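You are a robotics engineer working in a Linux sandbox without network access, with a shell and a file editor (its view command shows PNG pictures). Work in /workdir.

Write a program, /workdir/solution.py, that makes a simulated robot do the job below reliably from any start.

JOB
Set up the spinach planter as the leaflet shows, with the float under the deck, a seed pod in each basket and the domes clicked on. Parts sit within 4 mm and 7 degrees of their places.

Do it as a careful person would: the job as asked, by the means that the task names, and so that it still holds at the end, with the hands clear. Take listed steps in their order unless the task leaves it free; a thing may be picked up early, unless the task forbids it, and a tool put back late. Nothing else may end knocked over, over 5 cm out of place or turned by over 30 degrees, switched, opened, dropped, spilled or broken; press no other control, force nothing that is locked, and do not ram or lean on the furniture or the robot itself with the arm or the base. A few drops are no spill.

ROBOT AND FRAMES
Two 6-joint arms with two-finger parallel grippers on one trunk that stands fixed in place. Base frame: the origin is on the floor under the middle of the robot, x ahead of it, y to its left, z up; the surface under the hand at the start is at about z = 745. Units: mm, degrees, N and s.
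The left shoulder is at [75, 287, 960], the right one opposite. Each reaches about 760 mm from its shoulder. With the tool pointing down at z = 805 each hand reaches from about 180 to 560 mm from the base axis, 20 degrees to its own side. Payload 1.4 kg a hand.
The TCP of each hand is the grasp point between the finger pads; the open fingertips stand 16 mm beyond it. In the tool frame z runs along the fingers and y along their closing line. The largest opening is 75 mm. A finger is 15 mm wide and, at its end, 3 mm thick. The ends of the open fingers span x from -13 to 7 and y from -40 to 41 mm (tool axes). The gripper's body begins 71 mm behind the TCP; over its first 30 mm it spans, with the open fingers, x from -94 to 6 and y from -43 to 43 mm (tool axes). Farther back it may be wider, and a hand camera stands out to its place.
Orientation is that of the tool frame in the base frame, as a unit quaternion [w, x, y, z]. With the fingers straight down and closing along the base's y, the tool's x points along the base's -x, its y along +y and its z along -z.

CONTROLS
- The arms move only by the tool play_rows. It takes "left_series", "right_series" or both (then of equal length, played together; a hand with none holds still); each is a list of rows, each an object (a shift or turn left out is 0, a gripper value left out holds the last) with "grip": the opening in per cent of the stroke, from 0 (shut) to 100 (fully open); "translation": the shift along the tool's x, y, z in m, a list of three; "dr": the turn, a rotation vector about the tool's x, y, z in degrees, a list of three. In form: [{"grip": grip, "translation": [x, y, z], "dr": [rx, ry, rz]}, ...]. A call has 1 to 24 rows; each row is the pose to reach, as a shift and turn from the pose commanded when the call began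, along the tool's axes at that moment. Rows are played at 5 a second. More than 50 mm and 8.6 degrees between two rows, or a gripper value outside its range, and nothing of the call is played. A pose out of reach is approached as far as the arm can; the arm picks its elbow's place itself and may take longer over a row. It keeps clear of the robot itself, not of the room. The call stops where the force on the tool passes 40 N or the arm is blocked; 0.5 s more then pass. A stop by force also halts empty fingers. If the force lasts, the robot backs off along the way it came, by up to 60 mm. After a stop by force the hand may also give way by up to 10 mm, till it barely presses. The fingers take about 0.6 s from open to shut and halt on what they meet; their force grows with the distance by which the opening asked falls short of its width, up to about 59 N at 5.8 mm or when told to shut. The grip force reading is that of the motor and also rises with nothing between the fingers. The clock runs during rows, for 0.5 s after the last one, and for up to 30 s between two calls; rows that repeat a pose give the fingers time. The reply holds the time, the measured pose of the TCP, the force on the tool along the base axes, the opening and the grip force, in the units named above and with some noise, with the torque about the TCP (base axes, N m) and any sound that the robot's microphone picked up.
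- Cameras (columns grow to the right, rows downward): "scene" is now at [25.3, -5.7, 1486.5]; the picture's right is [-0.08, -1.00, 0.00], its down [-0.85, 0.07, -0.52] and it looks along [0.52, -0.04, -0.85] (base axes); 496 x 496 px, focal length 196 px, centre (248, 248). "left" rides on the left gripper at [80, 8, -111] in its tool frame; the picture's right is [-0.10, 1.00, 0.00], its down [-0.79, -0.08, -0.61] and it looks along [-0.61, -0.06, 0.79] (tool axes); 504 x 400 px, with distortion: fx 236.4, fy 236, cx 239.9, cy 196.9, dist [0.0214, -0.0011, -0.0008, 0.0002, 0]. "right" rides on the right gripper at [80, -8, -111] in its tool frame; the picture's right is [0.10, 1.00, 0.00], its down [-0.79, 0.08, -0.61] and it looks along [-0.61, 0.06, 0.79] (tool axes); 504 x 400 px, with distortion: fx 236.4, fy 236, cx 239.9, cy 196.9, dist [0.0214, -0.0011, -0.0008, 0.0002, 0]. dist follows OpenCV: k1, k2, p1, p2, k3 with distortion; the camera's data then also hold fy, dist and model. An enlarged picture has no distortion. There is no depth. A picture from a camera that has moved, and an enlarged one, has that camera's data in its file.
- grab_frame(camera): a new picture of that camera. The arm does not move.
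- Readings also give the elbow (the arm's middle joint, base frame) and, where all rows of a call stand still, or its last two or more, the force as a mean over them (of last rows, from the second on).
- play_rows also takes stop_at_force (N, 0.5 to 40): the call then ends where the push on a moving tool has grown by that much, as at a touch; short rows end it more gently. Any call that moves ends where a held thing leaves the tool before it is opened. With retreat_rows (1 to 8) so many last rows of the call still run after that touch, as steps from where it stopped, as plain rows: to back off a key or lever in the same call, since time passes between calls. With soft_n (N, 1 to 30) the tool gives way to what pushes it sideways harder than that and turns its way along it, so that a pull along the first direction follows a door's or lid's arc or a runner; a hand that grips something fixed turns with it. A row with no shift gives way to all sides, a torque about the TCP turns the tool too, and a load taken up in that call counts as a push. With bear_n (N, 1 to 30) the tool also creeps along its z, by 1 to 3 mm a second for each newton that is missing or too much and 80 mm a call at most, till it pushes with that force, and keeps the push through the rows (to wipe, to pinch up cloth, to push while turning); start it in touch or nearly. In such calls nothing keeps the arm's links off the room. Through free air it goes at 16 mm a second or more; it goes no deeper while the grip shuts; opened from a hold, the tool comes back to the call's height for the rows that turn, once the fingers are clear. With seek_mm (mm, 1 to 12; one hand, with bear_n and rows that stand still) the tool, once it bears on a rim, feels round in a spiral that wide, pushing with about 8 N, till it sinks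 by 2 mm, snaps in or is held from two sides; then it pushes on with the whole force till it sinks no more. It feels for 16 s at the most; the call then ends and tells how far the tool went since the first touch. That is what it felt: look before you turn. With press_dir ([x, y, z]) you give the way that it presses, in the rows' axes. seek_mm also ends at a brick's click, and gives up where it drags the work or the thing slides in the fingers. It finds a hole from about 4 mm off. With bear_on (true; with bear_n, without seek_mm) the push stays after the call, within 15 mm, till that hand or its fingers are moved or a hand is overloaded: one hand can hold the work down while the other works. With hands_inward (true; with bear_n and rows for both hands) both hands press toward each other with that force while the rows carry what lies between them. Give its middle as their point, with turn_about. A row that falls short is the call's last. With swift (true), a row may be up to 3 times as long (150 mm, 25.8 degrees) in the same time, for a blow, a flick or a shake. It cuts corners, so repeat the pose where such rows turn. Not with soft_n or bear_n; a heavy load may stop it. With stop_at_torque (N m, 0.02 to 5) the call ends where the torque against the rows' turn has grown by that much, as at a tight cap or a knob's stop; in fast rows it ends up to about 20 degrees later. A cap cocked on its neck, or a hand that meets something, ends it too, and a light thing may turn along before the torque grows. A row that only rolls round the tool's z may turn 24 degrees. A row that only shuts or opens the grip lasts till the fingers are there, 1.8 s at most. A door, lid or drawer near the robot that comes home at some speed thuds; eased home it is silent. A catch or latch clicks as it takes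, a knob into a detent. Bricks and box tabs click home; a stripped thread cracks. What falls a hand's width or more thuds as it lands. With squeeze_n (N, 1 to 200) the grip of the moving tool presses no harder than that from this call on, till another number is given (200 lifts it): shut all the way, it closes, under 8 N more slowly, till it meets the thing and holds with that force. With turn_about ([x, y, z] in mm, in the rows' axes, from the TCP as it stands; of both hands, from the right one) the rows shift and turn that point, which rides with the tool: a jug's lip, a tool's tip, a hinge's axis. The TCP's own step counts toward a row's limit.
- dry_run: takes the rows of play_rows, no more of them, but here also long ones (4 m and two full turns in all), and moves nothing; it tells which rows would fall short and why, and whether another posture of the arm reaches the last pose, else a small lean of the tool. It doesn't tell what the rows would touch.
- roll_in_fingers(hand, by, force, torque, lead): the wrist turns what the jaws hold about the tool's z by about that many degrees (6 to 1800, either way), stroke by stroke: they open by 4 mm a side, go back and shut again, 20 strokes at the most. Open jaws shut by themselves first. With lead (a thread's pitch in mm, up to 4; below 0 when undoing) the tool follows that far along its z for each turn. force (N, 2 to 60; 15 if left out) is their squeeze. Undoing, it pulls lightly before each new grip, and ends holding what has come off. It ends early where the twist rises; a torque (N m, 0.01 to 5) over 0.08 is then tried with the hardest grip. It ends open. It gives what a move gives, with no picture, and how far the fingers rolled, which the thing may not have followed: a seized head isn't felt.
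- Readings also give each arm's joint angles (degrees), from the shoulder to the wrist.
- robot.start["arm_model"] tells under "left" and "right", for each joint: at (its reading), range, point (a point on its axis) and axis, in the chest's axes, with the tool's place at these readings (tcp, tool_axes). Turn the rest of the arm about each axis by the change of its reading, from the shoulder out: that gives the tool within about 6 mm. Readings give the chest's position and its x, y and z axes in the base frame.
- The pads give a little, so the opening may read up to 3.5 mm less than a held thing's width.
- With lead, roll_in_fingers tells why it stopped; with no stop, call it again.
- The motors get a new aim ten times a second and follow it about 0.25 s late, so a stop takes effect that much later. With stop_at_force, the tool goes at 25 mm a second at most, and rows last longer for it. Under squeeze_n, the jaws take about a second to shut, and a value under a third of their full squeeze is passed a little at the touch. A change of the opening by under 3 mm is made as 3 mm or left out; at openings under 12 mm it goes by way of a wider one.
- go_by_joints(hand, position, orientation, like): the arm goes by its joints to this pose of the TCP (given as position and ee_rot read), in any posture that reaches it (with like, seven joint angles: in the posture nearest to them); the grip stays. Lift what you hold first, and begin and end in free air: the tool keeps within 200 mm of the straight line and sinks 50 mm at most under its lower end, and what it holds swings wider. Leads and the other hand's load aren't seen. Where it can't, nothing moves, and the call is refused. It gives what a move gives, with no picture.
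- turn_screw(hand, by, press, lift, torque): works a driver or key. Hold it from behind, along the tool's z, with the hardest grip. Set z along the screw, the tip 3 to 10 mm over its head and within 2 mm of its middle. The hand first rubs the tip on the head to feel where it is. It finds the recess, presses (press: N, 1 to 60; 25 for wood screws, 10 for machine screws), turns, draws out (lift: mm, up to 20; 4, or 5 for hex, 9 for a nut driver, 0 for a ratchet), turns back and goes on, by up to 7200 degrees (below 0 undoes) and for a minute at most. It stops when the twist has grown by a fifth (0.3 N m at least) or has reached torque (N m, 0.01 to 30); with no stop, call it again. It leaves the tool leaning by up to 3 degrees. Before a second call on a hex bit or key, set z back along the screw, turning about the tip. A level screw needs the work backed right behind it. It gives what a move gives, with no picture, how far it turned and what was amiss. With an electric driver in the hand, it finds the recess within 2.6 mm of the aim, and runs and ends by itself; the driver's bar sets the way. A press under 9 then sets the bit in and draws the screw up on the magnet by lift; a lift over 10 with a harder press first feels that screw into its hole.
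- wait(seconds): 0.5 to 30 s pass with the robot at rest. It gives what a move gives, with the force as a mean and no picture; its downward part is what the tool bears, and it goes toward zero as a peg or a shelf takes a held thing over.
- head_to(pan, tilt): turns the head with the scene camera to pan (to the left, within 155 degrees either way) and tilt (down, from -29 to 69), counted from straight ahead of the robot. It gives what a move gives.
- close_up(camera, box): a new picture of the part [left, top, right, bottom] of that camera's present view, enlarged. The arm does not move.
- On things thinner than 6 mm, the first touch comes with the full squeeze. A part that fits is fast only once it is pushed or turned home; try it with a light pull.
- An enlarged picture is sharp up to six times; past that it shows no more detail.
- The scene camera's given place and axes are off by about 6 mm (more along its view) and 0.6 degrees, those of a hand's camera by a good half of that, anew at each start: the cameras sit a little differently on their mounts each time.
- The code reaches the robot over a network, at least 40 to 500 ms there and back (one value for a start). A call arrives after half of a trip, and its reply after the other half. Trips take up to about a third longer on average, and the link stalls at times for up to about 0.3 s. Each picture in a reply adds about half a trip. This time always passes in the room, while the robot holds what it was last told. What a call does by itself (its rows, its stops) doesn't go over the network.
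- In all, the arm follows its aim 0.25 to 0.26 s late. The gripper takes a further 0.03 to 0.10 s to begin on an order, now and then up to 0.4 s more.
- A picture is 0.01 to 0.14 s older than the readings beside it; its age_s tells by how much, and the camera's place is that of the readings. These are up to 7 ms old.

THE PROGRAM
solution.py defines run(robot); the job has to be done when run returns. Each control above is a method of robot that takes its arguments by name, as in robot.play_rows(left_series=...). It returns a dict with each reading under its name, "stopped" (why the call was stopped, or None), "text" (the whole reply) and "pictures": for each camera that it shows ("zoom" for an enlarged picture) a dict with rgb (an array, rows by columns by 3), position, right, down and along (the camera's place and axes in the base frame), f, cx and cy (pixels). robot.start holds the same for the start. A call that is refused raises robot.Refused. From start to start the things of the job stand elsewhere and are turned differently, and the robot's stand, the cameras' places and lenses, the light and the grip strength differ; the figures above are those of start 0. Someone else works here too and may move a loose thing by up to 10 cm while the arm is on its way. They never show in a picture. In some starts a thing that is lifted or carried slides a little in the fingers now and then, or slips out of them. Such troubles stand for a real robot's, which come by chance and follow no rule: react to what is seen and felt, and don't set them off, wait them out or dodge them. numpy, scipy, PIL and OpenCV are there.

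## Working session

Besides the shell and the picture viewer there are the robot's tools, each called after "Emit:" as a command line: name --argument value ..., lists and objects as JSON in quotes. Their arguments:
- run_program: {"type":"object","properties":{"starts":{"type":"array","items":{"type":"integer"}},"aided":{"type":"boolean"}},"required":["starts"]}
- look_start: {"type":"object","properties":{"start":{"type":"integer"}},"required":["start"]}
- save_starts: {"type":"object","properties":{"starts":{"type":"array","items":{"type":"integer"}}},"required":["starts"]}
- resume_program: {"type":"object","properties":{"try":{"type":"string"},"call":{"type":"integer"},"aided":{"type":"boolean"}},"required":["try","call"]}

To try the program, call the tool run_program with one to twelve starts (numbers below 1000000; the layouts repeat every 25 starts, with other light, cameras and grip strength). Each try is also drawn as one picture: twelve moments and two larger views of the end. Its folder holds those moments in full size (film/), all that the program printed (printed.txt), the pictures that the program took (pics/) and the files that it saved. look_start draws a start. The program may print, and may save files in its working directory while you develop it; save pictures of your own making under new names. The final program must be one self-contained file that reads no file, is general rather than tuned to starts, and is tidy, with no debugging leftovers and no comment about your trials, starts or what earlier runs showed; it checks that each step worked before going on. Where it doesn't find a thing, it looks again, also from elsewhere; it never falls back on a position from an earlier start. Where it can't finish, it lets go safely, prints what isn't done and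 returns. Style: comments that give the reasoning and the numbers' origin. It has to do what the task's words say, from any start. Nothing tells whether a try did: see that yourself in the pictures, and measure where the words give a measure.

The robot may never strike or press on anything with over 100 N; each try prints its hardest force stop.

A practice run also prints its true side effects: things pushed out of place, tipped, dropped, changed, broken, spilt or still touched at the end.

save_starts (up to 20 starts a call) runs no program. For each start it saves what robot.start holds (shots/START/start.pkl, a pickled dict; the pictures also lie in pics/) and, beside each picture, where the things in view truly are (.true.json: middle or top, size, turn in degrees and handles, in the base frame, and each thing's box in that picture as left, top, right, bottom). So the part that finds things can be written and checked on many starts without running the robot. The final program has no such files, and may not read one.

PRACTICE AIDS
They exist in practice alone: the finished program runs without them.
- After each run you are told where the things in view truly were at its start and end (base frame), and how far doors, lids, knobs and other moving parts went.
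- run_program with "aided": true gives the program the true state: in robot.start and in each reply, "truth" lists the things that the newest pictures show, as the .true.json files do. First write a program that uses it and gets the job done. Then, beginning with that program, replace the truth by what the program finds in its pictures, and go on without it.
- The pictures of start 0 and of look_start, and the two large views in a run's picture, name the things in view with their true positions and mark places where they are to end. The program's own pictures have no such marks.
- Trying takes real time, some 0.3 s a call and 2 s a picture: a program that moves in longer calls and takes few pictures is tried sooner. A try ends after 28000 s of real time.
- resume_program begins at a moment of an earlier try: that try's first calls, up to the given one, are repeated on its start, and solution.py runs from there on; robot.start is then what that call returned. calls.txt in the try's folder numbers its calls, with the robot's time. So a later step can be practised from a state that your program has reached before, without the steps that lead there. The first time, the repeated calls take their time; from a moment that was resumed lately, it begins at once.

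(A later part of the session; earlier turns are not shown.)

Emit:
run_program --starts '[1,2,3,4,9,11]' --aided true

```text
start 1: the program ran to its end; ended at 16 s after 10 calls; force stops 0; side effects: none; picture: runs/020_start1/film.png
truly, at the start (base frame, mm): water float middle [424.0, -336.0, 792.0], turned 156.0 degrees; planter deck middle [466.0, 70.0, 775.0], turned -90.0 degrees; net basket middle [529.0, 491.0, 763.0], turned -179.0 degrees; spinach seed pod middle [284.0, 402.0, 776.0], turned -180.0 degrees; net basket middle [358.0, 413.0, 784.0], turned -20.0 degrees; net basket middle [410.0, 329.0, 784.0], turned -102.0 degrees; spinach seed pod middle [537.0, 317.0, 788.0], turned -172.0 degrees; net basket middle [454.0, 477.0, 762.0], turned -42.0 degrees; lamp post middle [566.0, -178.0, 857.0], turned -90.0 degrees; lamp post middle [566.0, -252.0, 857.0], turned -90.0 degrees; grow light bar middle [561.0, 70.0, 776.0], turned -90.0 degrees; grow dome middle [574.0, -332.0, 768.0], turned 127.0 degrees; grow dome middle [317.0, -331.0, 768.0], turned 14.0 degrees; grow dome middle [387.0, -262.0, 774.0], turned 177.0 degrees; grow dome middle [494.0, -303.0, 774.0], turned -137.0 degrees; planter tank middle [366.0, 70.0, 792.0], turned -90.0 degrees
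truly, at the end (base frame, mm): water float middle [424.0, -336.0, 792.0], turned 156.0 degrees; planter deck middle [466.0, 70.0, 775.0], turned -90.0 degrees; net basket middle [529.0, 491.0, 763.0], turned -179.0 degrees; spinach seed pod middle [284.0, 402.0, 776.0], turned -180.0 degrees; net basket middle [358.0, 413.0, 784.0], turned -20.0 degrees; spinach seed pod middle [538.0, 388.0, 788.0], turned -124.0 degrees; net basket middle [410.0, 329.0, 784.0], turned -102.0 degrees; spinach seed pod middle [537.0, 317.0, 788.0], turned -172.0 degrees; net basket middle [454.0, 477.0, 762.0], turned -42.0 degrees; spinach seed pod middle [608.0, 425.0, 788.0], turned 85.0 degrees; lamp post middle [566.0, -178.0, 857.0], turned -90.0 degrees; lamp post middle [566.0, -252.0, 857.0], turned -90.0 degrees; grow light bar middle [561.0, 70.0, 776.0], turned -90.0 degrees; grow dome middle [574.0, -332.0, 768.0], turned 127.0 degrees; grow dome middle [317.0, -331.0, 768.0], turned 14.0 degrees; grow dome middle [387.0, -262.0, 774.0], turned 177.0 degrees
 1460, in <genexpr>
    for thing, quality in sorted(sum((self.search(view) for view in views), []), key=lambda f: -f[1]):
                                      ~~~~~~~~~~~^^^^^^
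  File "solution.py", line 1456, in search
    found = Search(view, self.board, view.blockers + self.clutter).all(self.sought() + [sought.shape] * bool(sought))
                                                                                        ^^^^^^^^^^^^
AttributeError: 'NoneType' object has no attribute 'shape'

start 2: the program ran to its end; ended at 15 s after 10 calls; force stops 0; side effects: none; picture: runs/020_start2/film.png
truly, at the start (base frame, mm): water float middle [457.0, -468.0, 804.0], turned -14.0 degrees; planter deck middle [416.0, -130.0, 775.0], turned -90.0 degrees; net basket middle [247.0, 93.0, 784.0], turned -89.0 degrees; spinach seed pod middle [430.0, 139.0, 788.0], turned 127.0 degrees; net basket middle [294.0, 227.0, 784.0], turned -113.0 degrees; spinach seed pod middle [282.0, 287.0, 776.0], turned 10.0 degrees; net basket middle [227.0, 196.0, 772.0], turned -169.0 degrees; spinach seed pod middle [602.0, 148.0, 757.0], turned -116.0 degrees; net basket middle [307.0, 139.0, 784.0], turned 174.0 degrees; spinach seed pod middle [489.0, 232.0, 788.0], turned 51.0 degrees; lamp post middle [516.0, -378.0, 857.0], turned -90.0 degrees; lamp post middle [516.0, -452.0, 857.0], turned -90.0 degrees; grow light bar middle [505.0, -74.0, 776.0], turned -90.0 degrees; grow dome middle [291.0, -375.0, 774.0], turned -90.0 degrees; grow dome middle [279.0, -581.0, 762.0], turned 14.0 degrees; grow dome middle [391.0, -465.0, 774.0], turned 25.0 degrees
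truly, at the end (base frame, mm): water float middle [457.0, -468.0, 804.0], turned -14.0 degrees; planter deck middle [416.0, -130.0, 775.0], turned -90.0 degrees; net basket middle [247.0, 93.0, 784.0], turned -89.0 degrees; spinach seed pod middle [430.0, 139.0, 788.0], turned 127.0 degrees; net basket middle [294.0, 227.0, 784.0], turned -113.0 degrees; spinach seed pod middle [282.0, 287.0, 776.0], turned 10.0 degrees; net basket middle [227.0, 196.0, 772.0], turned -169.0 degrees; spinach seed pod middle [602.0, 148.0, 757.0], turned -116.0 degrees; net basket middle [307.0, 139.0, 784.0], turned 174.0 degrees; spinach seed pod middle [489.0, 232.0, 788.0], turned 51.0 degrees; lamp post middle [516.0, -378.0, 857.0], turned -90.0 degrees; lamp post middle [516.0, -452.0, 857.0], turned -90.0 degrees; grow light bar middle [505.0, -74.0, 776.0], turned -90.0 degrees; grow dome middle [291.0, -375.0, 774.0], turned -90.0 degrees; grow dome middle [279.0, -581.0, 762.0], turned 14.0 degrees; grow dome middle [391.0, -465.0, 774.0], turned 25.0 degrees
 1460, in <genexpr>
    for thing, quality in sorted(sum((self.search(view) for view in views), []), key=lambda f: -f[1]):
                                      ~~~~~~~~~~~^^^^^^
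  File "solution.py", line 1456, in search
    found = Search(view, self.board, view.blockers + self.clutter).all(self.sought() + [sought.shape] * bool(sought))
                                                                                        ^^^^^^^^^^^^
AttributeError: 'NoneType' object has no attribute 'shape'

start 3: the program ran to its end; ended at 15 s after 10 calls; force stops 0; side effects: none; picture: runs/020_start3/film.png
truly, at the start (base frame, mm): water float middle [413.0, -335.0, 792.0], turned 29.0 degrees; planter deck middle [516.0, 70.0, 775.0], turned -90.0 degrees; net basket middle [432.0, 389.0, 784.0], turned 165.0 degrees; spinach seed pod middle [331.0, 359.0, 776.0], turned -87.0 degrees; net basket middle [558.0, 479.0, 772.0], turned -66.0 degrees; spinach seed pod middle [544.0, 362.0, 788.0], turned -52.0 degrees; net basket middle [645.0, 301.0, 784.0], turned -177.0 degrees; spinach seed pod middle [374.0, 367.0, 788.0], turned 67.0 degrees; net basket middle [374.0, 468.0, 772.0], turned -124.0 degrees; lamp post middle [616.0, -178.0, 857.0], turned -90.0 degrees; lamp post middle [616.0, -252.0, 857.0], turned -90.0 degrees; grow light bar middle [611.0, 70.0, 776.0], turned -90.0 degrees; grow dome middle [543.0, -203.0, 774.0], turned 116.0 degrees; grow dome middle [427.0, -260.0, 774.0], turned -36.0 degrees; grow dome middle [471.0, -175.0, 774.0], turned -90.0 degrees; grow dome middle [579.0, -381.0, 762.0], turned 13.0 degrees
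truly, at the end (base frame, mm): water float middle [413.0, -335.0, 792.0], turned 29.0 degrees; planter deck middle [516.0, 70.0, 775.0], turned -90.0 degrees; net basket middle [432.0, 389.0, 784.0], turned 165.0 degrees; spinach seed pod middle [331.0, 359.0, 776.0], turned -87.0 degrees; net basket middle [558.0, 479.0, 772.0], turned -66.0 degrees; spinach seed pod middle [544.0, 362.0, 788.0], turned -52.0 degrees; net basket middle [645.0, 301.0, 784.0], turned -177.0 degrees; spinach seed pod middle [374.0, 367.0, 788.0], turned 67.0 degrees; net basket middle [374.0, 468.0, 772.0], turned -124.0 degrees; spinach seed pod middle [571.0, 300.0, 788.0], turned -170.0 degrees; lamp post middle [616.0, -178.0, 857.0], turned -90.0 degrees; lamp post middle [616.0, -252.0, 857.0], turned -90.0 degrees; grow light bar middle [611.0, 70.0, 776.0], turned -90.0 degrees; grow dome middle [543.0, -203.0, 774.0], turned 116.0 degrees; grow dome middle [427.0, -260.0, 774.0], turned -36.0 degrees; grow dome middle [471.0, -175.0, 774.0], turned -90.0 degrees
 1460, in <genexpr>
    for thing, quality in sorted(sum((self.search(view) for view in views), []), key=lambda f: -f[1]):
                                      ~~~~~~~~~~~^^^^^^
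  File "solution.py", line 1456, in search
    found = Search(view, self.board, view.blockers + self.clutter).all(self.sought() + [sought.shape] * bool(sought))
                                                                                        ^^^^^^^^^^^^
AttributeError: 'NoneType' object has no attribute 'shape'

start 4: the program ran to its end; ended at 13 s after 8 calls; force stops 0; side effects: none; picture: runs/020_start4/film.png
truly, at the start (base frame, mm): water float middle [259.0, -390.0, 804.0], turned -28.0 degrees; planter deck middle [416.0, -130.0, 775.0], turned -90.0 degrees; net basket middle [375.0, 123.0, 784.0], turned 139.0 degrees; spinach seed pod middle [231.0, 230.0, 776.0], turned 19.0 degrees; net basket middle [323.0, 220.0, 784.0], turned 120.0 degrees; spinach seed pod middle [549.0, 277.0, 776.0], turned 8.0 degrees; net basket middle [539.0, 124.0, 784.0], turned 97.0 degrees; spinach seed pod middle [450.0, 108.0, 788.0], turned 24.0 degrees; net basket middle [401.0, 279.0, 763.0], turned 6.0 degrees; spinach seed pod middle [259.0, 161.0, 788.0], turned -18.0 degrees; lamp post middle [516.0, -378.0, 857.0], turned -90.0 degrees; lamp post middle [516.0, -452.0, 857.0], turned -90.0 degrees; grow light bar middle [511.0, -130.0, 776.0], turned -90.0 degrees; grow dome middle [416.0, -532.0, 768.0], turned 157.0 degrees; grow dome middle [247.0, -502.0, 770.0], turned 140.0 degrees; grow dome middle [393.0, -384.0, 774.0], turned -89.0 degrees
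truly, at the end (base frame, mm): water float middle [259.0, -390.0, 804.0], turned -28.0 degrees; planter deck middle [416.0, -130.0, 775.0], turned -90.0 degrees; net basket middle [375.0, 123.0, 784.0], turned 139.0 degrees; spinach seed pod middle [231.0, 230.0, 776.0], turned 19.0 degrees; net basket middle [323.0, 220.0, 784.0], turned 120.0 degrees; spinach seed pod middle [549.0, 277.0, 776.0], turned 8.0 degrees; net basket middle [539.0, 124.0, 784.0], turned 97.0 degrees; spinach seed pod middle [450.0, 108.0, 788.0], turned 24.0 degrees; net basket middle [401.0, 279.0, 763.0], turned 6.0 degrees; spinach seed pod middle [259.0, 161.0, 788.0], turned -18.0 degrees; lamp post middle [516.0, -378.0, 857.0], turned -90.0 degrees; lamp post middle [516.0, -452.0, 857.0], turned -90.0 degrees; grow light bar middle [511.0, -130.0, 776.0], turned -90.0 degrees; grow dome middle [416.0, -532.0, 768.0], turned 157.0 degrees; grow dome middle [247.0, -502.0, 770.0], turned 140.0 degrees; grow dome middle [393.0, -384.0, 774.0], turned -89.0 degrees
Giving up: the tank is not in sight.
Not done: everything

start 9: the program ran to its end; ended at 12 s after 10 calls; force stops 0; side effects: none; picture: runs/020_start9/film.png
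truly, at the start (base frame, mm): water float middle [464.0, -547.0, 756.0], turned -110.0 degrees; planter deck middle [516.0, -80.0, 775.0], turned -90.0 degrees; net basket middle [367.0, 172.0, 784.0], turned 117.0 degrees; spinach seed pod middle [399.0, 321.0, 776.0], turned -34.0 degrees; net basket middle [530.0, 258.0, 784.0], turned -39.0 degrees; spinach seed pod middle [469.0, 233.0, 788.0], turned -34.0 degrees; net basket middle [467.0, 165.0, 784.0], turned -56.0 degrees; spinach seed pod middle [618.0, 222.0, 788.0], turned -95.0 degrees; net basket middle [526.0, 335.0, 772.0], turned 33.0 degrees; spinach seed pod middle [640.0, 287.0, 788.0], turned -165.0 degrees; lamp post middle [616.0, -328.0, 857.0], turned -90.0 degrees; lamp post middle [616.0, -402.0, 857.0], turned -90.0 degrees; grow light bar middle [611.0, -80.0, 776.0], turned -90.0 degrees; grow dome middle [541.0, -368.0, 774.0], turned -163.0 degrees; grow dome middle [364.0, -363.0, 774.0], turned 113.0 degrees; grow dome middle [459.0, -357.0, 774.0], turned -2.0 degrees
truly, at the end (base frame, mm): water float middle [464.0, -547.0, 756.0], turned -110.0 degrees; planter deck middle [516.0, -80.0, 775.0], turned -90.0 degrees; net basket middle [367.0, 172.0, 784.0], turned 117.0 degrees; spinach seed pod middle [399.0, 321.0, 776.0], turned -34.0 degrees; net basket middle [530.0, 258.0, 784.0], turned -39.0 degrees; spinach seed pod middle [469.0, 233.0, 788.0], turned -34.0 degrees; net basket middle [467.0, 165.0, 784.0], turned -56.0 degrees; spinach seed pod middle [618.0, 222.0, 788.0], turned -95.0 degrees; net basket middle [526.0, 335.0, 772.0], turned 33.0 degrees; spinach seed pod middle [640.0, 287.0, 788.0], turned -165.0 degrees; lamp post middle [616.0, -328.0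, 857.0], turned -90.0 degrees; lamp post middle [616.0, -402.0, 857.0], turned -90.0 degrees; grow light bar middle [611.0, -80.0, 776.0], turned -90.0 degrees; grow dome middle [541.0, -368.0, 774.0], turned -163.0 degrees; grow dome middle [364.0, -363.0, 774.0], turned 113.0 degrees; grow dome middle [459.0, -357.0, 774.0], turned -2.0 degrees
 1460, in <genexpr>
    for thing, quality in sorted(sum((self.search(view) for view in views), []), key=lambda f: -f[1]):
                                      ~~~~~~~~~~~^^^^^^
  File "solution.py", line 1456, in search
    found = Search(view, self.board, view.blockers + self.clutter).all(self.sought() + [sought.shape] * bool(sought))
                                                                                        ^^^^^^^^^^^^
AttributeError: 'NoneType' object has no attribute 'shape'

start 11: the program ran to its end; ended at 15 s after 10 calls; force stops 0; side effects: none; picture: runs/020_start11/film.png
truly, at the start (base frame, mm): water float middle [280.0, -606.0, 756.0], turned 174.0 degrees; planter deck middle [416.0, -130.0, 775.0], turned -90.0 degrees; net basket middle [329.0, 181.0, 784.0], turned -47.0 degrees; spinach seed pod middle [409.0, 261.0, 776.0], turned 34.0 degrees; net basket middle [543.0, 280.0, 772.0], turned 50.0 degrees; spinach seed pod middle [223.0, 142.0, 776.0], turned 53.0 degrees; net basket middle [406.0, 187.0, 784.0], turned -163.0 degrees; spinach seed pod middle [340.0, 270.0, 776.0], turned -116.0 degrees; net basket middle [284.0, 285.0, 763.0], turned 6.0 degrees; spinach seed pod middle [396.0, 92.0, 788.0], turned 20.0 degrees; lamp post middle [516.0, -378.0, 857.0], turned -90.0 degrees; lamp post middle [516.0, -452.0, 857.0], turned -90.0 degrees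; grow light bar middle [511.0, -130.0, 776.0], turned -90.0 degrees; grow dome middle [453.0, -411.0, 774.0], turned 2.0 degrees; grow dome middle [301.0, -401.0, 774.0], turned -7.0 degrees; grow dome middle [362.0, -487.0, 774.0], turned 110.0 degrees
truly, at the end (base frame, mm): water float middle [280.0, -606.0, 756.0], turned 174.0 degrees; planter deck middle [416.0, -130.0, 775.0], turned -90.0 degrees; net basket middle [329.0, 181.0, 784.0], turned -47.0 degrees; spinach seed pod middle [409.0, 261.0, 776.0], turned 34.0 degrees; net basket middle [543.0, 280.0, 772.0], turned 50.0 degrees; spinach seed pod middle [223.0, 142.0, 776.0], turned 53.0 degrees; net basket middle [406.0, 187.0, 784.0], turned -163.0 degrees; spinach seed pod middle [340.0, 270.0, 776.0], turned -116.0 degrees; net basket middle [284.0, 285.0, 763.0], turned 6.0 degrees; spinach seed pod middle [396.0, 92.0, 788.0], turned 20.0 degrees; lamp post middle [516.0, -378.0, 857.0], turned -90.0 degrees; lamp post middle [516.0, -452.0, 857.0], turned -90.0 degrees; grow light bar middle [511.0, -130.0, 776.0], turned -90.0 degrees; grow dome middle [453.0, -411.0, 774.0], turned 2.0 degrees; grow dome middle [301.0, -401.0, 774.0], turned -7.0 degrees; grow dome middle [362.0, -487.0, 774.0], turned 110.0 degrees
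 1460, in <genexpr>
    for thing, quality in sorted(sum((self.search(view) for view in views), []), key=lambda f: -f[1]):
                                      ~~~~~~~~~~~^^^^^^
  File "solution.py", line 1456, in search
    found = Search(view, self.board, view.blockers + self.clutter).all(self.sought() + [sought.shape] * bool(sought))
                                                                                        ^^^^^^^^^^^^
AttributeError: 'NoneType' object has no attribute 'shape'
```

```bash
cd /workdir; ls; wc -c src/*; cat src/55_stock.py
```

```text
__pycache__
build.sh
dev
pics
resume.sh
runs
shots
solution.py
src
src_old
start0
  5098 src/10_geometry.py
 15191 src/20_vision.py
 14975 src/30_shapes.py
 16218 src/40_arm.py
 16130 src/50_scene.py
 13542 src/55_stock.py
 10115 src/60_plan.py
 34184 src/70_job.py
125453 total


def shift_of_ends(A, B):
    """How far the ends of the planter would move from one pose to another."""
    return float(np.linalg.norm(apply(A, BAR.ends) - apply(B, BAR.ends), axis=1).max())


class Scene:
    """What stands where: the tank with what is fitted in it, and the parts that wait."""

    def __init__(self, robot):
        self.head = head = Head(robot)
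        self.wanted = [FLOAT, DECK] + 4 * [BASKET, POD, DOME] + 2 * [POST] + [BAR]
        self.fitted = []  # the parts in the planter, with poses in the tank's frame
        self.loose = []   # the parts that wait
        fit = find_long_part(head.look(corners((250, -380, BOARD_Z), (650, 330, 830))), TANK, TANK_HEIGHT, [BOARD_Z], range(-12, 13, 3))
        if fit.support < 0.6:
            fit = find_long_part(head.look(None), TANK, TANK_HEIGHT, [BOARD_Z], range(-45, 46, 3))
        view = head.look(apply(fit.pose, corners((-50, -185, 0), (240, 185, 70))))
        fit = Fit(view, TANK, fit.pose, spread((20, 20, 8), (0.6, 0.6, 4)))
        if fit.support < 0.6:
            raise Trouble("the tank is not in sight")
        self.tank = level(fit.pose, BOARD_Z)
        head.anchor(fit.pose, self.tank)
        view.pose = head.correction @ view.given
        self.last_seen = {}
        for shape, foot in ((DECK, BOARD_Z + 10), (BAR, BOARD_Z)):  # the deck comes on two 10 mm blocks
            view.blockers = self.assembly()
            self.last_seen[shape] = level(find_long_part(view, shape, shape.height, [foot], range(-9, 10, 3)).pose, foot)
        dev_frame(self)  # dev
        views = self.wide_views()
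        self.board, self.clutter = Board(views, self.tank @ pose(90 * X)), []  # the tank comes at the board's front
        self.tank_then = self.tank  # where it stood when the board was last found
        spots = [self.board.pose @ pose((x, y, 0)) for x in (-100, 100) for y in range(-400, 401, 100)]
        self.holder = Thing(HOLDER, level(find_holder(views[2], spots, HOLDER.holes).pose, BOARD_Z))
        self.list_long_parts(view, views[2])
        for wide in views:
            self.clutter += Search(wide, self.board, self.solids() + self.clutter).clutter()
        self.list_round_parts(views)

    def assembly(self):
        return placed(TANK, self.tank) + [solid.at(self.tank) for thing in self.fitted for solid in thing.solids]

    def solids(self, without=()):
        return self.assembly() + [solid for thing in self.loose + [self.holder] if thing not in without for solid in thing.solids]

    def room(self, without=(), more=()):
        return Room(self.board.solids + TRUNK + self.clutter + self.solids(without) + list(more))

    def wide_views(self):
        return [self.head.look(corners((180, low, BENCH_Z), (720, low + 560, 800))) for low in (180, -280, -740)]

    def tank_view(self, more=np.zeros((0, 3))):
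        tall = any(thing.shape is POST for thing in self.fitted) or DOME not in self.wanted
        return self.head.look(np.vstack([apply(self.tank, corners((-50, -185, 0), (50, 185, 250 if tall else 120))), more]))

    # -- the long parts ------------------------------------------------------
    def trace_up(self, view, shape, height, T, feet):
        """The pose of a long part that stood at T: there still, or wherever it has got to; None if not in sight.

        feet lists the levels on which it may stand; with more than one, it may also lie askew.
        """
        fit = Fit(view, shape, T, spread((3, 3, 0.2), (0.05, 0.05, 1)))
        note("trace", height, round(fit.support, 2), round(fit.weakest, 2), fit.count, gap(T, fit.pose))  # dev
        if fit.weakest > 0.35:
            return fit.pose
        wide = self.head.look(np.vstack([at[:3, 3] + corners((-170, -300, 0), (170, 300, 60)) for at in (T, self.tank)]))
        wide.blockers = view.blockers
        T = find_long_part(wide, shape, height, feet, heading(T[:3, 0]) + np.arange(-36, 37, 3)).pose
        close = self.head.look(apply(T, corners((-50, -190, 0), (50, 190, height))), 8)
        close.blockers, ray = view.blockers, unit(T[:3, 3] - close.eye)
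        # One picture tells little about distance: so each level is tried, on the same line of sight.
        starts = [level(shifted(T, ray * (z - T[2, 3]) / ray[2]), z) for z in feet]
        fits = [Fit(close, shape, start, spread((5, 5, 0.2), (0.05, 0.05, 2)), reaches=(8, 6, 4, 2.5, 2)) for start in starts]
        fit, free = max(fits, key=lambda f: f.weakest), Fit(close, shape, T, spread(8, (3, 8, 3)), reaches=(8, 6, 4, 2.5, 2))
        fit = free if len(feet) > 1 and free.weakest > fit.weakest + 0.1 else fit
        keep("moved", close, TANK if isinstance(shape, Group) else shape, fit.pose)  # dev
        note("MOVED", height, [round(f.weakest, 2) for f in fits + [free]], round(fit.support, 2), fit.pose[:3, 3], rotvec(fit.pose))  # dev
        return fit.pose if fit.support > 0.6 else None

    def find_tank(self, view):
        """Bring the tank's pose up to date, as it is loose; returns how far it has moved."""
        members = [(TANK, np.eye(4))] + [(thing.shape, thing.pose) for thing in self.fitted if thing.shape is DECK]
        group = Group(members, [solid for thing in self.fitted if thing.shape is not DECK for solid in thing.solids])
        T = self.trace_up(view, group, TANK_HEIGHT, self.tank, [BOARD_Z])
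        if T is None:
            raise Trouble("the tank is not in sight")
        moved = shift_of_ends(self.tank, T)
        # A view that an arm partly hides is good to about half a millimetre only.
        if moved > 1 or not view.blockers:
            self.tank = level(T, BOARD_Z)
        return moved

    def find_board(self, views):
        """If the tank has moved, the board may have gone with it, and all that stands on it."""
        if shift_of_ends(self.tank_then, self.tank) > 5:
            old, along = self.board.pose, self.tank @ inv(self.tank_then)
            self.board = max((Board(views, guess) for guess in (old, along @ old)), key=lambda board: board.plainness)
            self.tank_then, along = self.tank, self.board.pose @ inv(old)
            note("BOARD", gap(old, self.board.pose), round(self.board.plainness, 2))  # dev
            if shift_of_ends(old, self.board.pose) > 4:
                self.holder = Thing(HOLDER, along @ self.holder.pose)
                self.last_seen = {shape: along @ T for shape, T in self.last_seen.items()}

    def list_long_parts(self, view, side_view):
        self.loose = []
        for shape in (DECK, BAR):
            if shape in self.wanted:
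                view.blockers = [solid for thing in self.loose for solid in thing.solids]
                feet = [BENCH_Z, BOARD_Z] + [BOARD_Z + 10, BOARD_Z + TANK_HEIGHT] * (shape is DECK)
                T = self.trace_up(view, shape, shape.height, self.last_seen[shape], feet)
                if T is not None:
                    self.last_seen[shape] = T
                    self.loose.append(Thing(shape, T))
        posts = self.posts_in(side_view, self.holder.pose)
        if len(posts) < self.wanted.count(POST):  # perhaps the holder has been moved
            view = self.head.look(apply(self.holder.pose, corners((-130, -170, 0), (130, 170, 200))))
            spots = [self.holder.pose @ pose((0, y, 0), turn(Z * yaw)) for y in (-100, 0, 100) for yaw in (-12, 0, 12)]
            fits = [find_holder(view, spots, holes) for holes in [HOLDER.holes] + [[hole] for hole in HOLDER.holes]]
            T = level(max(fits, key=lambda f: f.count * f.support).pose, BOARD_Z)
            note("HOLDER", gap(self.holder.pose, T), [(f.count, round(f.support, 2)) for f in fits])  # dev
            if len(self.posts_in(view, T)) > len(posts):
                self.holder, posts = Thing(HOLDER, T), self.posts_in(view, T)
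        self.loose += posts

    def posts_in(self, view, holder):
        view.blockers = self.solids(without=[self.holder]) + placed(HOLDER, holder)
        fits = [Fit(view, POST, holder @ hole, spread((1, 1, 0.2), 1), reaches=(4, 3, 2)) for hole in HOLDER.holes]
        note("hole", [round(fit.support, 2) for fit in fits])  # dev
        return [Thing(POST, holder @ hole) for hole, fit in zip(HOLDER.holes, fits) if fit.support > 0.65]

    # -- the round parts -----------------------------------------------------
    def sought(self):
        """The kinds of round part that may lie about."""
        missing = self.wanted.count(POST) > sum(thing.shape is POST for thing in self.loose)
        return [shape for shape in (FLOAT, BASKET, POD, DOME) if shape in self.wanted] + [POST] * missing

    def search(self, view, sought=None):
        """The round parts that a view shows on the wood, each with its quality."""
        tall = [thing for thing in self.loose if thing.shape in (DECK, BAR, POST) and thing is not sought]
        view.blockers = self.solids(without=[thing for thing in self.loose if thing not in tall])
        found = Search(view, self.board, view.blockers + self.clutter).all(self.sought() + [sought.shape] * bool(sought))
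        return [(Thing(shape, T), quality) for shape, T, quality in found]

    def list_round_parts(self, views):
        for thing, quality in sorted(sum((self.search(view) for view in views), []), key=lambda f: -f[1]):
            if quality > 0.63 and all(norm(thing.middle - other.middle) > 22 for other in self.loose):
                self.loose.append(thing)
                note("survey", round(quality, 2), off_truth(thing.shape, thing.pose))  # dev

    def merge(self, thing):
        """Take in a part as a hand camera saw it, in place of what was listed there."""
        self.loose = [other for other in self.loose if norm(thing.middle - other.middle) > 22] + [thing]

    # -- checking ------------------------------------------------------------
    def mouth(self, view, seat):
        """The log colour of a basket's mouth against the green of the deck before it, and how much
        brighter than that its middle is."""
        def colours(xs, ys, z):
            return logs(view.colours(view.project(apply(self.tank, vec(*seat.pose[:2, 3], z) + list(product(xs, ys, [0]))))))

        top, deck = POD_Z + POD.height, np.median(colours((-26, -23, -20), (-28, -24, 24, 28), LEDGE_Z + DECK_THICKNESS)[:, 1])
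        ring = np.median(colours((-7, -4, 4, 7), (-7, -4, 4, 7), top), 0)
        return ring - deck, colours(range(-4, 5), range(-4, 5), top)[:, 1].max() - ring[1]

    def refit(self, view, thing):
        """The fit of a part that sits in the planter, near its pose in the tank's frame."""
        others = [solid for other in self.fitted if other is not thing for solid in other.solids]
        view.blockers = [solid.at(self.tank) for solid in TANK.walls + others]
        return Fit(view, thing.shape, self.tank @ thing.pose, spread((2, 2, 0.5), 1), reaches=(5, 3, 2, 2))

    def seated(self, view, seat):
        """The part as it sits in its seat, in the tank's frame; None if the picture does not show it there."""
        shape, T = seat.shape, self.tank @ seat.pose
        if shape in (POD, DOME):
            # Their edges are faint here, but colours tell. The mouth's red is -1.4 if it is empty and -0.4
            # with a pod, whose seed is 0.7 brighter; its blue is -0.75 then, and 0.1 under a dome.
            (red, _, blue), seed = self.mouth(view, seat)
            note("seated", shape.name, np.round([red, blue, seed], 2).tolist(), "TRUE", in_tank(shape, T))  # dev
            there = blue > -0.35 if shape is DOME else red > -0.85 and blue < -0.35 and seed > 0.35
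            return Thing(shape, seat.pose) if there else None
        fit = self.refit(view, Thing(shape, seat.pose))
        free = Fit(view, shape, fit.pose, spread(5, 5), reaches=(8, 5, 3, 2, 2))
        # A long part that has caught at one end or side stands 8 mm or more higher there.
        raised = np.ptp(apply(free.pose, shape.ends)[:, 2])
        keep("seated", view, shape, fit.pose)  # dev
        note("seated", shape.name, round(fit.support, 2), round(fit.weakest, 2), fit.count, round(fit.surprise, 1), gap(T, fit.pose), "free", round(free.support, 2), gap(T, free.pose), round(raised, 1), "TRUE", in_tank(shape, fit.pose))  # dev
        there = fit.support > 0.7 and fit.weakest > 0.4 and raised < 5 and norm(gap(T, fit.pose)[:2]) < 3.8
        return Thing(shape, inv(self.tank) @ fit.pose) if there else None

    def check(self, seat=None):
        """Look at the planter, the arms being out of sight; returns the part that sits in the seat, if one does."""
        view = self.tank_view()
        self.find_tank(view)
        # Baskets have 2 mm of play in the deck, and a dome has to meet its basket where that is now.
        for i, thing in enumerate(self.fitted):
            if seat and seat.shape is DOME and thing.shape is BASKET and abs(thing.pose[1, 3] - seat.pose[1, 3]) < 20:
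                fit = self.refit(view, thing)
                note("basket", round(fit.support, 2), gap(self.tank @ thing.pose, fit.pose), in_tank(BASKET, fit.pose))  # dev
                if fit.support > 0.75:
                    self.fitted[i] = Thing(BASKET, level(inv(self.tank) @ fit.pose, BASKET_Z))
        return seat and self.seated(view, seat)

    def accept(self, thing):
        self.fitted.append(thing)
        self.wanted.remove(thing.shape)

    def survey(self):
        """List the parts that wait, the arms being out of sight."""
        views = self.wide_views()
        self.find_board(views)
        self.list_long_parts(views[1], views[2])
        self.list_round_parts(views)
```

```bash
cd /workdir; cat src/50_scene.py
```

```text
# ---------------------------------------------------------------------------
# Finding things in pictures
# ---------------------------------------------------------------------------
WORK_LOW, WORK_HIGH = vec(130, -760), vec(800, 760)  # the part of the bench that the hands can reach


def corners(low, high):
    return box(*zip(low, high)).points


def level(T, z):
    return pose((T[0, 3], T[1, 3], z), turn(Z * heading(T[:3, 0])))


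def disc(diameter):
    return cv2.getStructuringElement(cv2.MORPH_ELLIPSE, (2 * int(diameter / 2) + 1,) * 2)


def top_view(view, T, low, high, mm):
    """The picture as if seen square on to the x-y plane of T; rows run along x, columns along y."""
    x, y = np.meshgrid(np.arange(low[0], high[0], mm), np.arange(low[1], high[1], mm), indexing="ij")
    return view.colours(view.project(apply(T, np.stack([x, y, 0 * x], -1))))


def find_long_part(view, shape, height, feet, yaws):
    """The best fit of a long, level part anywhere on the bench, by the edges of its face at `height`.

    feet lists the levels on which it may stand.
    """
    mm, found = 2.0, []
    rows = shape.outline(vec(0, 0, 2000))
    rows = rows[abs(rows[:, 2] - height) < 6]
    plain = copy(view)
    plain.smooth = np.where(view.silhouette(view.blockers)[..., None], np.median(view.smooth, (0, 1)), view.smooth)
    for foot in feet:
        image, layers = logs(top_view(plain, pose((foot + height) * Z), WORK_LOW, WORK_HIGH, mm)), []
        for tone in np.unique(rows[:, 9:12], axis=0):
            layer = cv2.GaussianBlur(image @ tone.astype(np.float32), (0, 0), 1.0)
            layers.append((rows[(rows[:, 9:12] == tone).all(1)], np.tanh(np.maximum(layer - np.median(layer), 0) / 0.6)))
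        for yaw in yaws:
            R, score = turn(Z * yaw), 0
            half = (abs(rows[:, :3] @ R.T).max(0)[:2] / mm).astype(int) + 4
            for some, layer in layers:
                mask = np.zeros(2 * half + 1, np.float32)
                for side in (-1, 1):
                    at = np.round((some[:, :3] - side * 3.2 * some[:, 6:9]) @ R.T / mm).astype(int)[:, :2] + half
                    np.add.at(mask, tuple(at.T), side / len(rows))
                score = score + cv2.matchTemplate(layer.astype(np.float32), mask, cv2.TM_CCORR)
            best = np.unravel_index(score.argmax(), score.shape)
            found.append((score.max(), pose(np.r_[WORK_LOW + (best + half) * mm, foot], R)))
    found.sort(key=lambda f: -f[0])
    fits = [Fit(view, shape, T, spread((20, 20, 8), (tilt, tilt, 4)), reaches=(8, 6, 4, 2.5, 2))
            for _, T in found[:3] for tilt in (0.6, 8)]
    return max(fits, key=lambda f: f.count * (1 + f.weakest))


def find_holder(view, spots, holes):
    """The best fit of the holder, with posts in these holes, within 100 mm along x and 50 along y of some poses."""
    kit, found = Group([(HOLDER, np.eye(4))] + [(POST, T) for T in holes]), []
    shifts = np.array([(x, y, 0) for x in range(-102, 103, 3) for y in range(-51, 52, 3)], float)
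    for T in spots:
        score = scan(view, kit, T, shifts)
        found.append(Fit(view, kit, shifted(T, shifts[score.argmax()]), spread((5, 5, 1), (0.3, 0.3, 3))))
    return max(found, key=lambda f: f.count)


class Board:
    """The board under the tank, whose edges show as thin dark lines, and the bench round it.

    It is sought square to a guessed pose; `plainness` tells how well its side edges show so.
    """

    def __init__(self, views, guess):
        low, high, across, along = vec(-290, -520), vec(160, 520), 0, 0
        for view in views:
            grey = logs(top_view(view, guess, low, high, 1.0)).mean(-1)
            dark = cv2.GaussianBlur(grey, (0, 0), 3.0) - grey
            across = np.maximum(across, np.median(dark[150:430], 0))
            along = np.maximum(along, np.percentile(np.diff(grey[:, 160:880], axis=0), 25, axis=1))
        width = int(2 * BOARD_HALF[1])
        both = across[:-width] + across[width:]
        # The front edge is the last step up from the shaded front face before the tank's own.
        x, y = low + BOARD_HALF + (100 + along[100:150].argmax(), both.argmax())
        self.pose, self.plainness = guess @ pose((x, y, 0)), both.max()
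        self.solids = [box((0, 2000), (-2000, 2000), (0, BENCH_Z)),
                       box(*zip(-BOARD_HALF, BOARD_HALF), (-20, 0)).at(self.pose)]

    def inside(self, points):
        """How far points lie within the board's outline."""
        return (BOARD_HALF - abs(apply(inv(self.pose), points)[..., :2])).min(-1)

    def rests(self, shape, R, view, pixel):
        """The poses of a part with axes R and its middle at a pixel: on the board, on the bench, or
        tipped over the edge between. The edge is known to about 4 mm. Each comes with its tilt's doubt."""
        high, low = (standing(shape, R, view, pixel, z) for z in (BOARD_Z, BENCH_Z))
        skin = apply(low, shape.skin)
        foot, middle = skin[skin[:, 2] < BENCH_Z + 4], apply(standing(shape, R, view, pixel, BENCH_Z + 5), shape.middle)
        poses = [(high, 1.0)] * bool(self.inside(apply(high, shape.middle)) > -4)
        poses += [(low, 1.0)] * bool(self.inside(skin[skin[:, 2] < BOARD_Z]).max() < 4)
        local = apply(inv(self.pose), middle)[:2]
        k = (BOARD_HALF - abs(local)).argmin()
        outward = self.pose[:3, k] * np.sign(local[k])
        span = np.ptp(foot @ outward)
        if span > 30 and -span / 2 - 4 < self.inside(middle) < 4:
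            tip = turn(np.cross(Z, outward) * np.degrees(np.arcsin((BOARD_Z - BENCH_Z) / (0.88 * span))))
            poses.append((standing(shape, tip @ R, view, pixel, BENCH_Z), 4.0))
        return poses or [(low, 3.0)]


def standing(shape, R, view, pixel, ground):
    """The pose of a round part with axes R that touches the ground and has its middle at a pixel."""
    height = -((shape.skin - shape.middle) @ R[2]).min()
    return pose(view.on_plane(pixel, ground + height) - R @ shape.middle, R)


def find_rim(view, T):
    """A dome looks much the same either way up, but for its bright rim when that faces the eye.

    Returns T moved to where such a ring shows, and how plainly it does (-1 to 1; 0 if it faces away).
    """
    if angle(view.eye - T[:3, 3], -T[:3, 2]) > 68:
        return T, 0.0
    shifts = np.array(list(product(np.arange(-8, 8.1, 0.7), np.arange(-8, 8.1, 0.7), [0])))
    inside, on, outside = (logs(view.colours(view.project(apply(T, circle((0, 0, 0), r, ANY)[:, :3]) + shifts[:, None]))) @ RIM
                           for r in (18.8, 21.2, 23.6))
    ridge = np.tanh((on - np.maximum(inside, outside)) / 0.05).mean(1)
    return shifted(T, shifts[ridge.argmax()] * (ridge.max() > 0.2)), float(ridge.max())


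# How each round part can come to rest: the angles of its axis from the vertical.
POSTURES = {BASKET: (0, 180, 75), POD: (0, 180, 84), DOME: (0, 180, 90), FLOAT: (0, 99), POST: (0, 90)}


class Search:
    """The loose round parts that a view shows on the wood.

    Each pixel's colour, compared with the wood round it, speaks for or against each kind of part.
    Silhouettes in every posture are matched to that; the best are then fitted to the edges.
    """

    def __init__(self, view, board, known):
        self.view, self.board = view, board
        pixels = np.stack(np.meshgrid(np.arange(view.size[0]), np.arange(view.size[1])), -1)
        self.ground = view.on_plane(pixels, BOARD_Z)
        down = view.ray(pixels)[..., 2] < -0.2
        self.mm = view.scale(view.on_plane(view.size * (0.5, 0.4), BOARD_Z + 20))  # pixels per mm
        covered = cv2.dilate(view.silhouette(known + view.fingers), disc(5 * self.mm)) > 0
        rgb = logs(view.smooth)
        features = np.stack([rgb[..., 1], rgb[..., 0] - rgb[..., 1], rgb[..., 1] - rgb[..., 2]], -1)
        wood = down & ~covered & (features[..., 1] > 0.18) & (features[..., 2] > 0.08)
        usual = np.median(features[wood], 0) if wood.any() else vec(4.7, 0.35, 0.4)
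        off = features - usual
        wood &= (abs(off[..., 1]) < 0.17) & ((off[..., 0] > -0.2) | (off[..., 2] > -0.1))
        weight = wood.astype(np.float32) + 1e-3
        blur = (int(70 * self.mm) | 1,) * 2
        local = cv2.blur(np.float32(off * wood[..., None]), blur) / cv2.blur(weight, blur)[..., None]
        bright, red, yellow = np.moveaxis(off - local, -1, 0)
        # Against the wood, in log units: pods and baskets are 0.3 to 0.9 darker and 0.25 less yellow
        # (shadows keep their yellow), domes and white are 0.25 less red, the float's rod 0.7 more.
        dark = np.minimum((-yellow - 0.09) / 0.08, (-bright - 0.12) / 0.15)
        pale = np.minimum((-red - 0.13) / 0.06, (bright + 0.35) / 0.15)
        rod, white = (red - 0.25) / 0.12, np.minimum(pale, bright / 0.1 + 0.5)
        # The evidence for each of a shape's solids; blobs in the last one start the search.
        self.evidence = {BASKET: [dark, dark], POD: [np.minimum(dark, (red + 0.26) / 0.05)], DOME: [pale], POST: [pale],
                         FLOAT: [np.maximum(white, -0.4), rod]}
        self.evidence = {shape: np.float32(np.clip(e, -1, 1)) for shape, e in self.evidence.items()}
        self.other = ~wood & ~covered & down
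        # The bench ends 60 mm before the board, and the floor beyond it is dark too.
        self.open = np.ones_like(covered)
        self.close(covered | ~down | (self.ground[..., 0] < board.pose[0, 3] - BOARD_HALF[0] - 50))

    def close(self, pixels):
        """Leave out pixels that are hidden or explained; they count a little against any part."""
        self.open &= ~pixels
        for layers in self.evidence.values():
            layers[:, pixels] = -0.2

    def all(self, shapes):
        """Every part in view as (shape, pose, quality), the plainest first."""
        found = []
        for kinds, size in (((FLOAT,), 3), ((BASKET, POD), 15), ((DOME,), 24), ((POST,), 8)):
            if set(kinds) & set(shapes):
                seeds = cv2.blur(self.evidence[kinds[0]][-1], (int(size * self.mm) | 1,) * 2)
                seeds *= ((self.ground[..., :2] > WORK_LOW) & (self.ground[..., :2] < WORK_HIGH)).all(-1)
                for _ in range(14):
                    _, top, _, seed = cv2.minMaxLoc(seeds * self.open)
                    if top < 0.45:
                        break
                    best = self.explain(kinds, vec(*seed))
                    cv2.circle(seeds, seed, int(20 * self.mm), 0, -1)
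                    if best and best[2] > 0.5:
                        found.append(best)
                        self.close(cv2.dilate(self.view.silhouette(placed(*best[:2])), disc(3 * self.mm)) > 0)
        return found

    def explain(self, shapes, seed):
        """The shape, pose and quality that best account for the blob at this pixel."""
        matches = []
        for shape in shapes:
            for tilt in POSTURES[shape]:
                yaws = range(0, 360, 12 if shape.height < 90 else 6) if tilt % 180 else (0,)
                tried = [self.match(shape, turn(Z * yaw) @ turn(Y * tilt), seed) for yaw in yaws]
                tried.sort(key=lambda m: -m[0])
                matches += tried[:1] + [m for m in tried if m[2][:, 2] @ tried[0][2][:, 2] < 0][:1]
        most = max(m[0] for m in matches)
        fits = [self.refine(shape, *rest) for gain, shape, R, pixel in matches if gain > max(0.55 * most, 0)
                for rest in self.board.rests(shape, R, self.view, pixel)]
        return max(fits, key=lambda f: f[2], default=None)

    def match(self, shape, R, seed):
        """How much evidence a silhouette can cover near the seed, and the pixel of its middle then."""
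        T = standing(shape, R, self.view, seed, (BOARD_Z + BENCH_Z) / 2)
        pixels = self.view.project(apply(T, shape.skin[::5]))
        corner = np.floor(pixels.min(0)) - 3
        size = np.minimum(np.ceil(pixels.max(0)) + 4 - corner, 400)
        masks = np.float32(self.masks(shape, T, size, corner))
        reach = int(min(0.75 * shape.height * self.view.scale(apply(T, shape.middle)), 150))
        gain = sum(cv2.matchTemplate(self.cut(evidence, corner - reach, size + 2 * reach), mask, cv2.TM_CCORR)
                   for evidence, mask in zip(self.evidence[shape], masks))
        # The silhouette has to cover the seed.
        covers = self.cut(masks.sum(0)[::-1, ::-1], corner + size - 1 - seed - reach, gain.shape[::-1], 0.0)
        _, top, _, at = cv2.minMaxLoc(np.where(covers > 0, gain, -1e9))
        return top, shape, R, seed + at - reach

    def masks(self, shape, T, *window):
        """The pixels of each of a shape's solids; the last one counts where they overlap."""
        masks = [self.view.silhouette([solid], *window) for solid in placed(shape, T)]
        return [mask > masks[-1] for mask in masks[:-1]] + [masks[-1] > 0]

    def cut(self, image, corner, size, outside=-0.2):
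        """A window of an image; what lies outside the picture counts a little against."""
        move = np.float32([[1, 0, -corner[0]], [0, 1, -corner[1]]])
        return cv2.warpAffine(image, move, tuple(int(v) for v in size), flags=cv2.INTER_NEAREST, borderValue=outside)

    def refine(self, shape, T, tilt):
        """Fit the edges, with the part resting on the ground; the quality is 1 for a perfect match."""
        view = self.view
        T, ridge = find_rim(view, T) if shape is DOME else (T, 0)
        pivot, tilt = pose(apply(T, shape.middle), turn(Z * heading(T[:3, 2]))), tilt + 5 * (ridge > 0.2)
        fit = Fit(view, shape, T, spread_about(pivot, T, (8, 8, 1 + tilt / 3), (tilt, tilt, 12)), reaches=(6, 4, 3, 2))
        T = fit.pose
        masks = self.masks(shape, T)
        mask = np.uint8(sum(masks))
        rim = (cv2.dilate(mask, disc(8 * self.mm)) > cv2.dilate(mask, disc(2 * self.mm))) & self.open
        inside = (mask > 0) & self.open
        if inside.sum() < 0.5 * mask.sum() or not rim.any() or not view.within(view.project(apply(T, shape.middle)), 12 * self.mm + 4):
            return shape, T, 0.0
        layers = self.evidence[shape]
        agreement = (sum(e[m & inside].sum() for e, m in zip(layers, masks)) / inside.sum() + 1) / 2
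        agreement -= (layers[:, rim].max(0) > 0).mean()
        usual = 0.04 * (T[2, 2] > 0.9) - 0.04 * (shape is DOME and abs(T[2, 2]) < 0.5)  # most parts stand upright
        return shape, T, float(fit.support + agreement) / 2 + usual + 0.3 * ridge - 0.005 * min(fit.surprise, 20)

    def clutter(self):
        """Solids for what is wider than any part, such as the leaflet; they are left out of the search."""
        other = cv2.morphologyEx(np.uint8(self.other & self.open), cv2.MORPH_CLOSE, disc(7 * self.mm))
        wide = cv2.dilate(cv2.erode(other, disc(78 * self.mm)), disc(110 * self.mm)) & other
        count, labels = cv2.connectedComponents(wide)
        solids = []
        for patch in (labels == i for i in range(1, count)):
            points = np.minimum(self.ground[patch][:, :2], WORK_HIGH + 400)
            outline = cv2.approxPolyDP(cv2.convexHull(np.float32(points)), 4, True)[:, 0]
            if patch.sum() > (60 * self.mm) ** 2 and len(outline) > 2 and np.median(self.evidence[BASKET][0][patch]) < 0:
                # A patch that stretches far away from the camera is something upright.
                top = 350 if np.ptp(points[:, 0]) > 260 else 40
                solids.append(Solid([(x, y, BENCH_Z + z) for x, y in outline for z in (0, top)]))
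                self.close(patch)
        return solids


class Head:
    """The scene camera. It stays put, and the tank fixes its true pose."""

    def __init__(self, robot):
        self.robot, self.correction = robot, np.eye(4)
        robot.head_to(pan=0, tilt=58)
        robot.wait(seconds=0.5)
        self.whole = View(robot.grab_frame(camera="scene")["pictures"]["scene"])

    def look(self, points, margin=4):
        view = take(self.robot, "scene", self.whole, points, margin)
        view.pose = self.correction @ view.given
        return view

    def anchor(self, seen, truth):
        self.correction = truth @ inv(seen) @ self.correction
        self.whole.pose = self.correction @ self.whole.given
```

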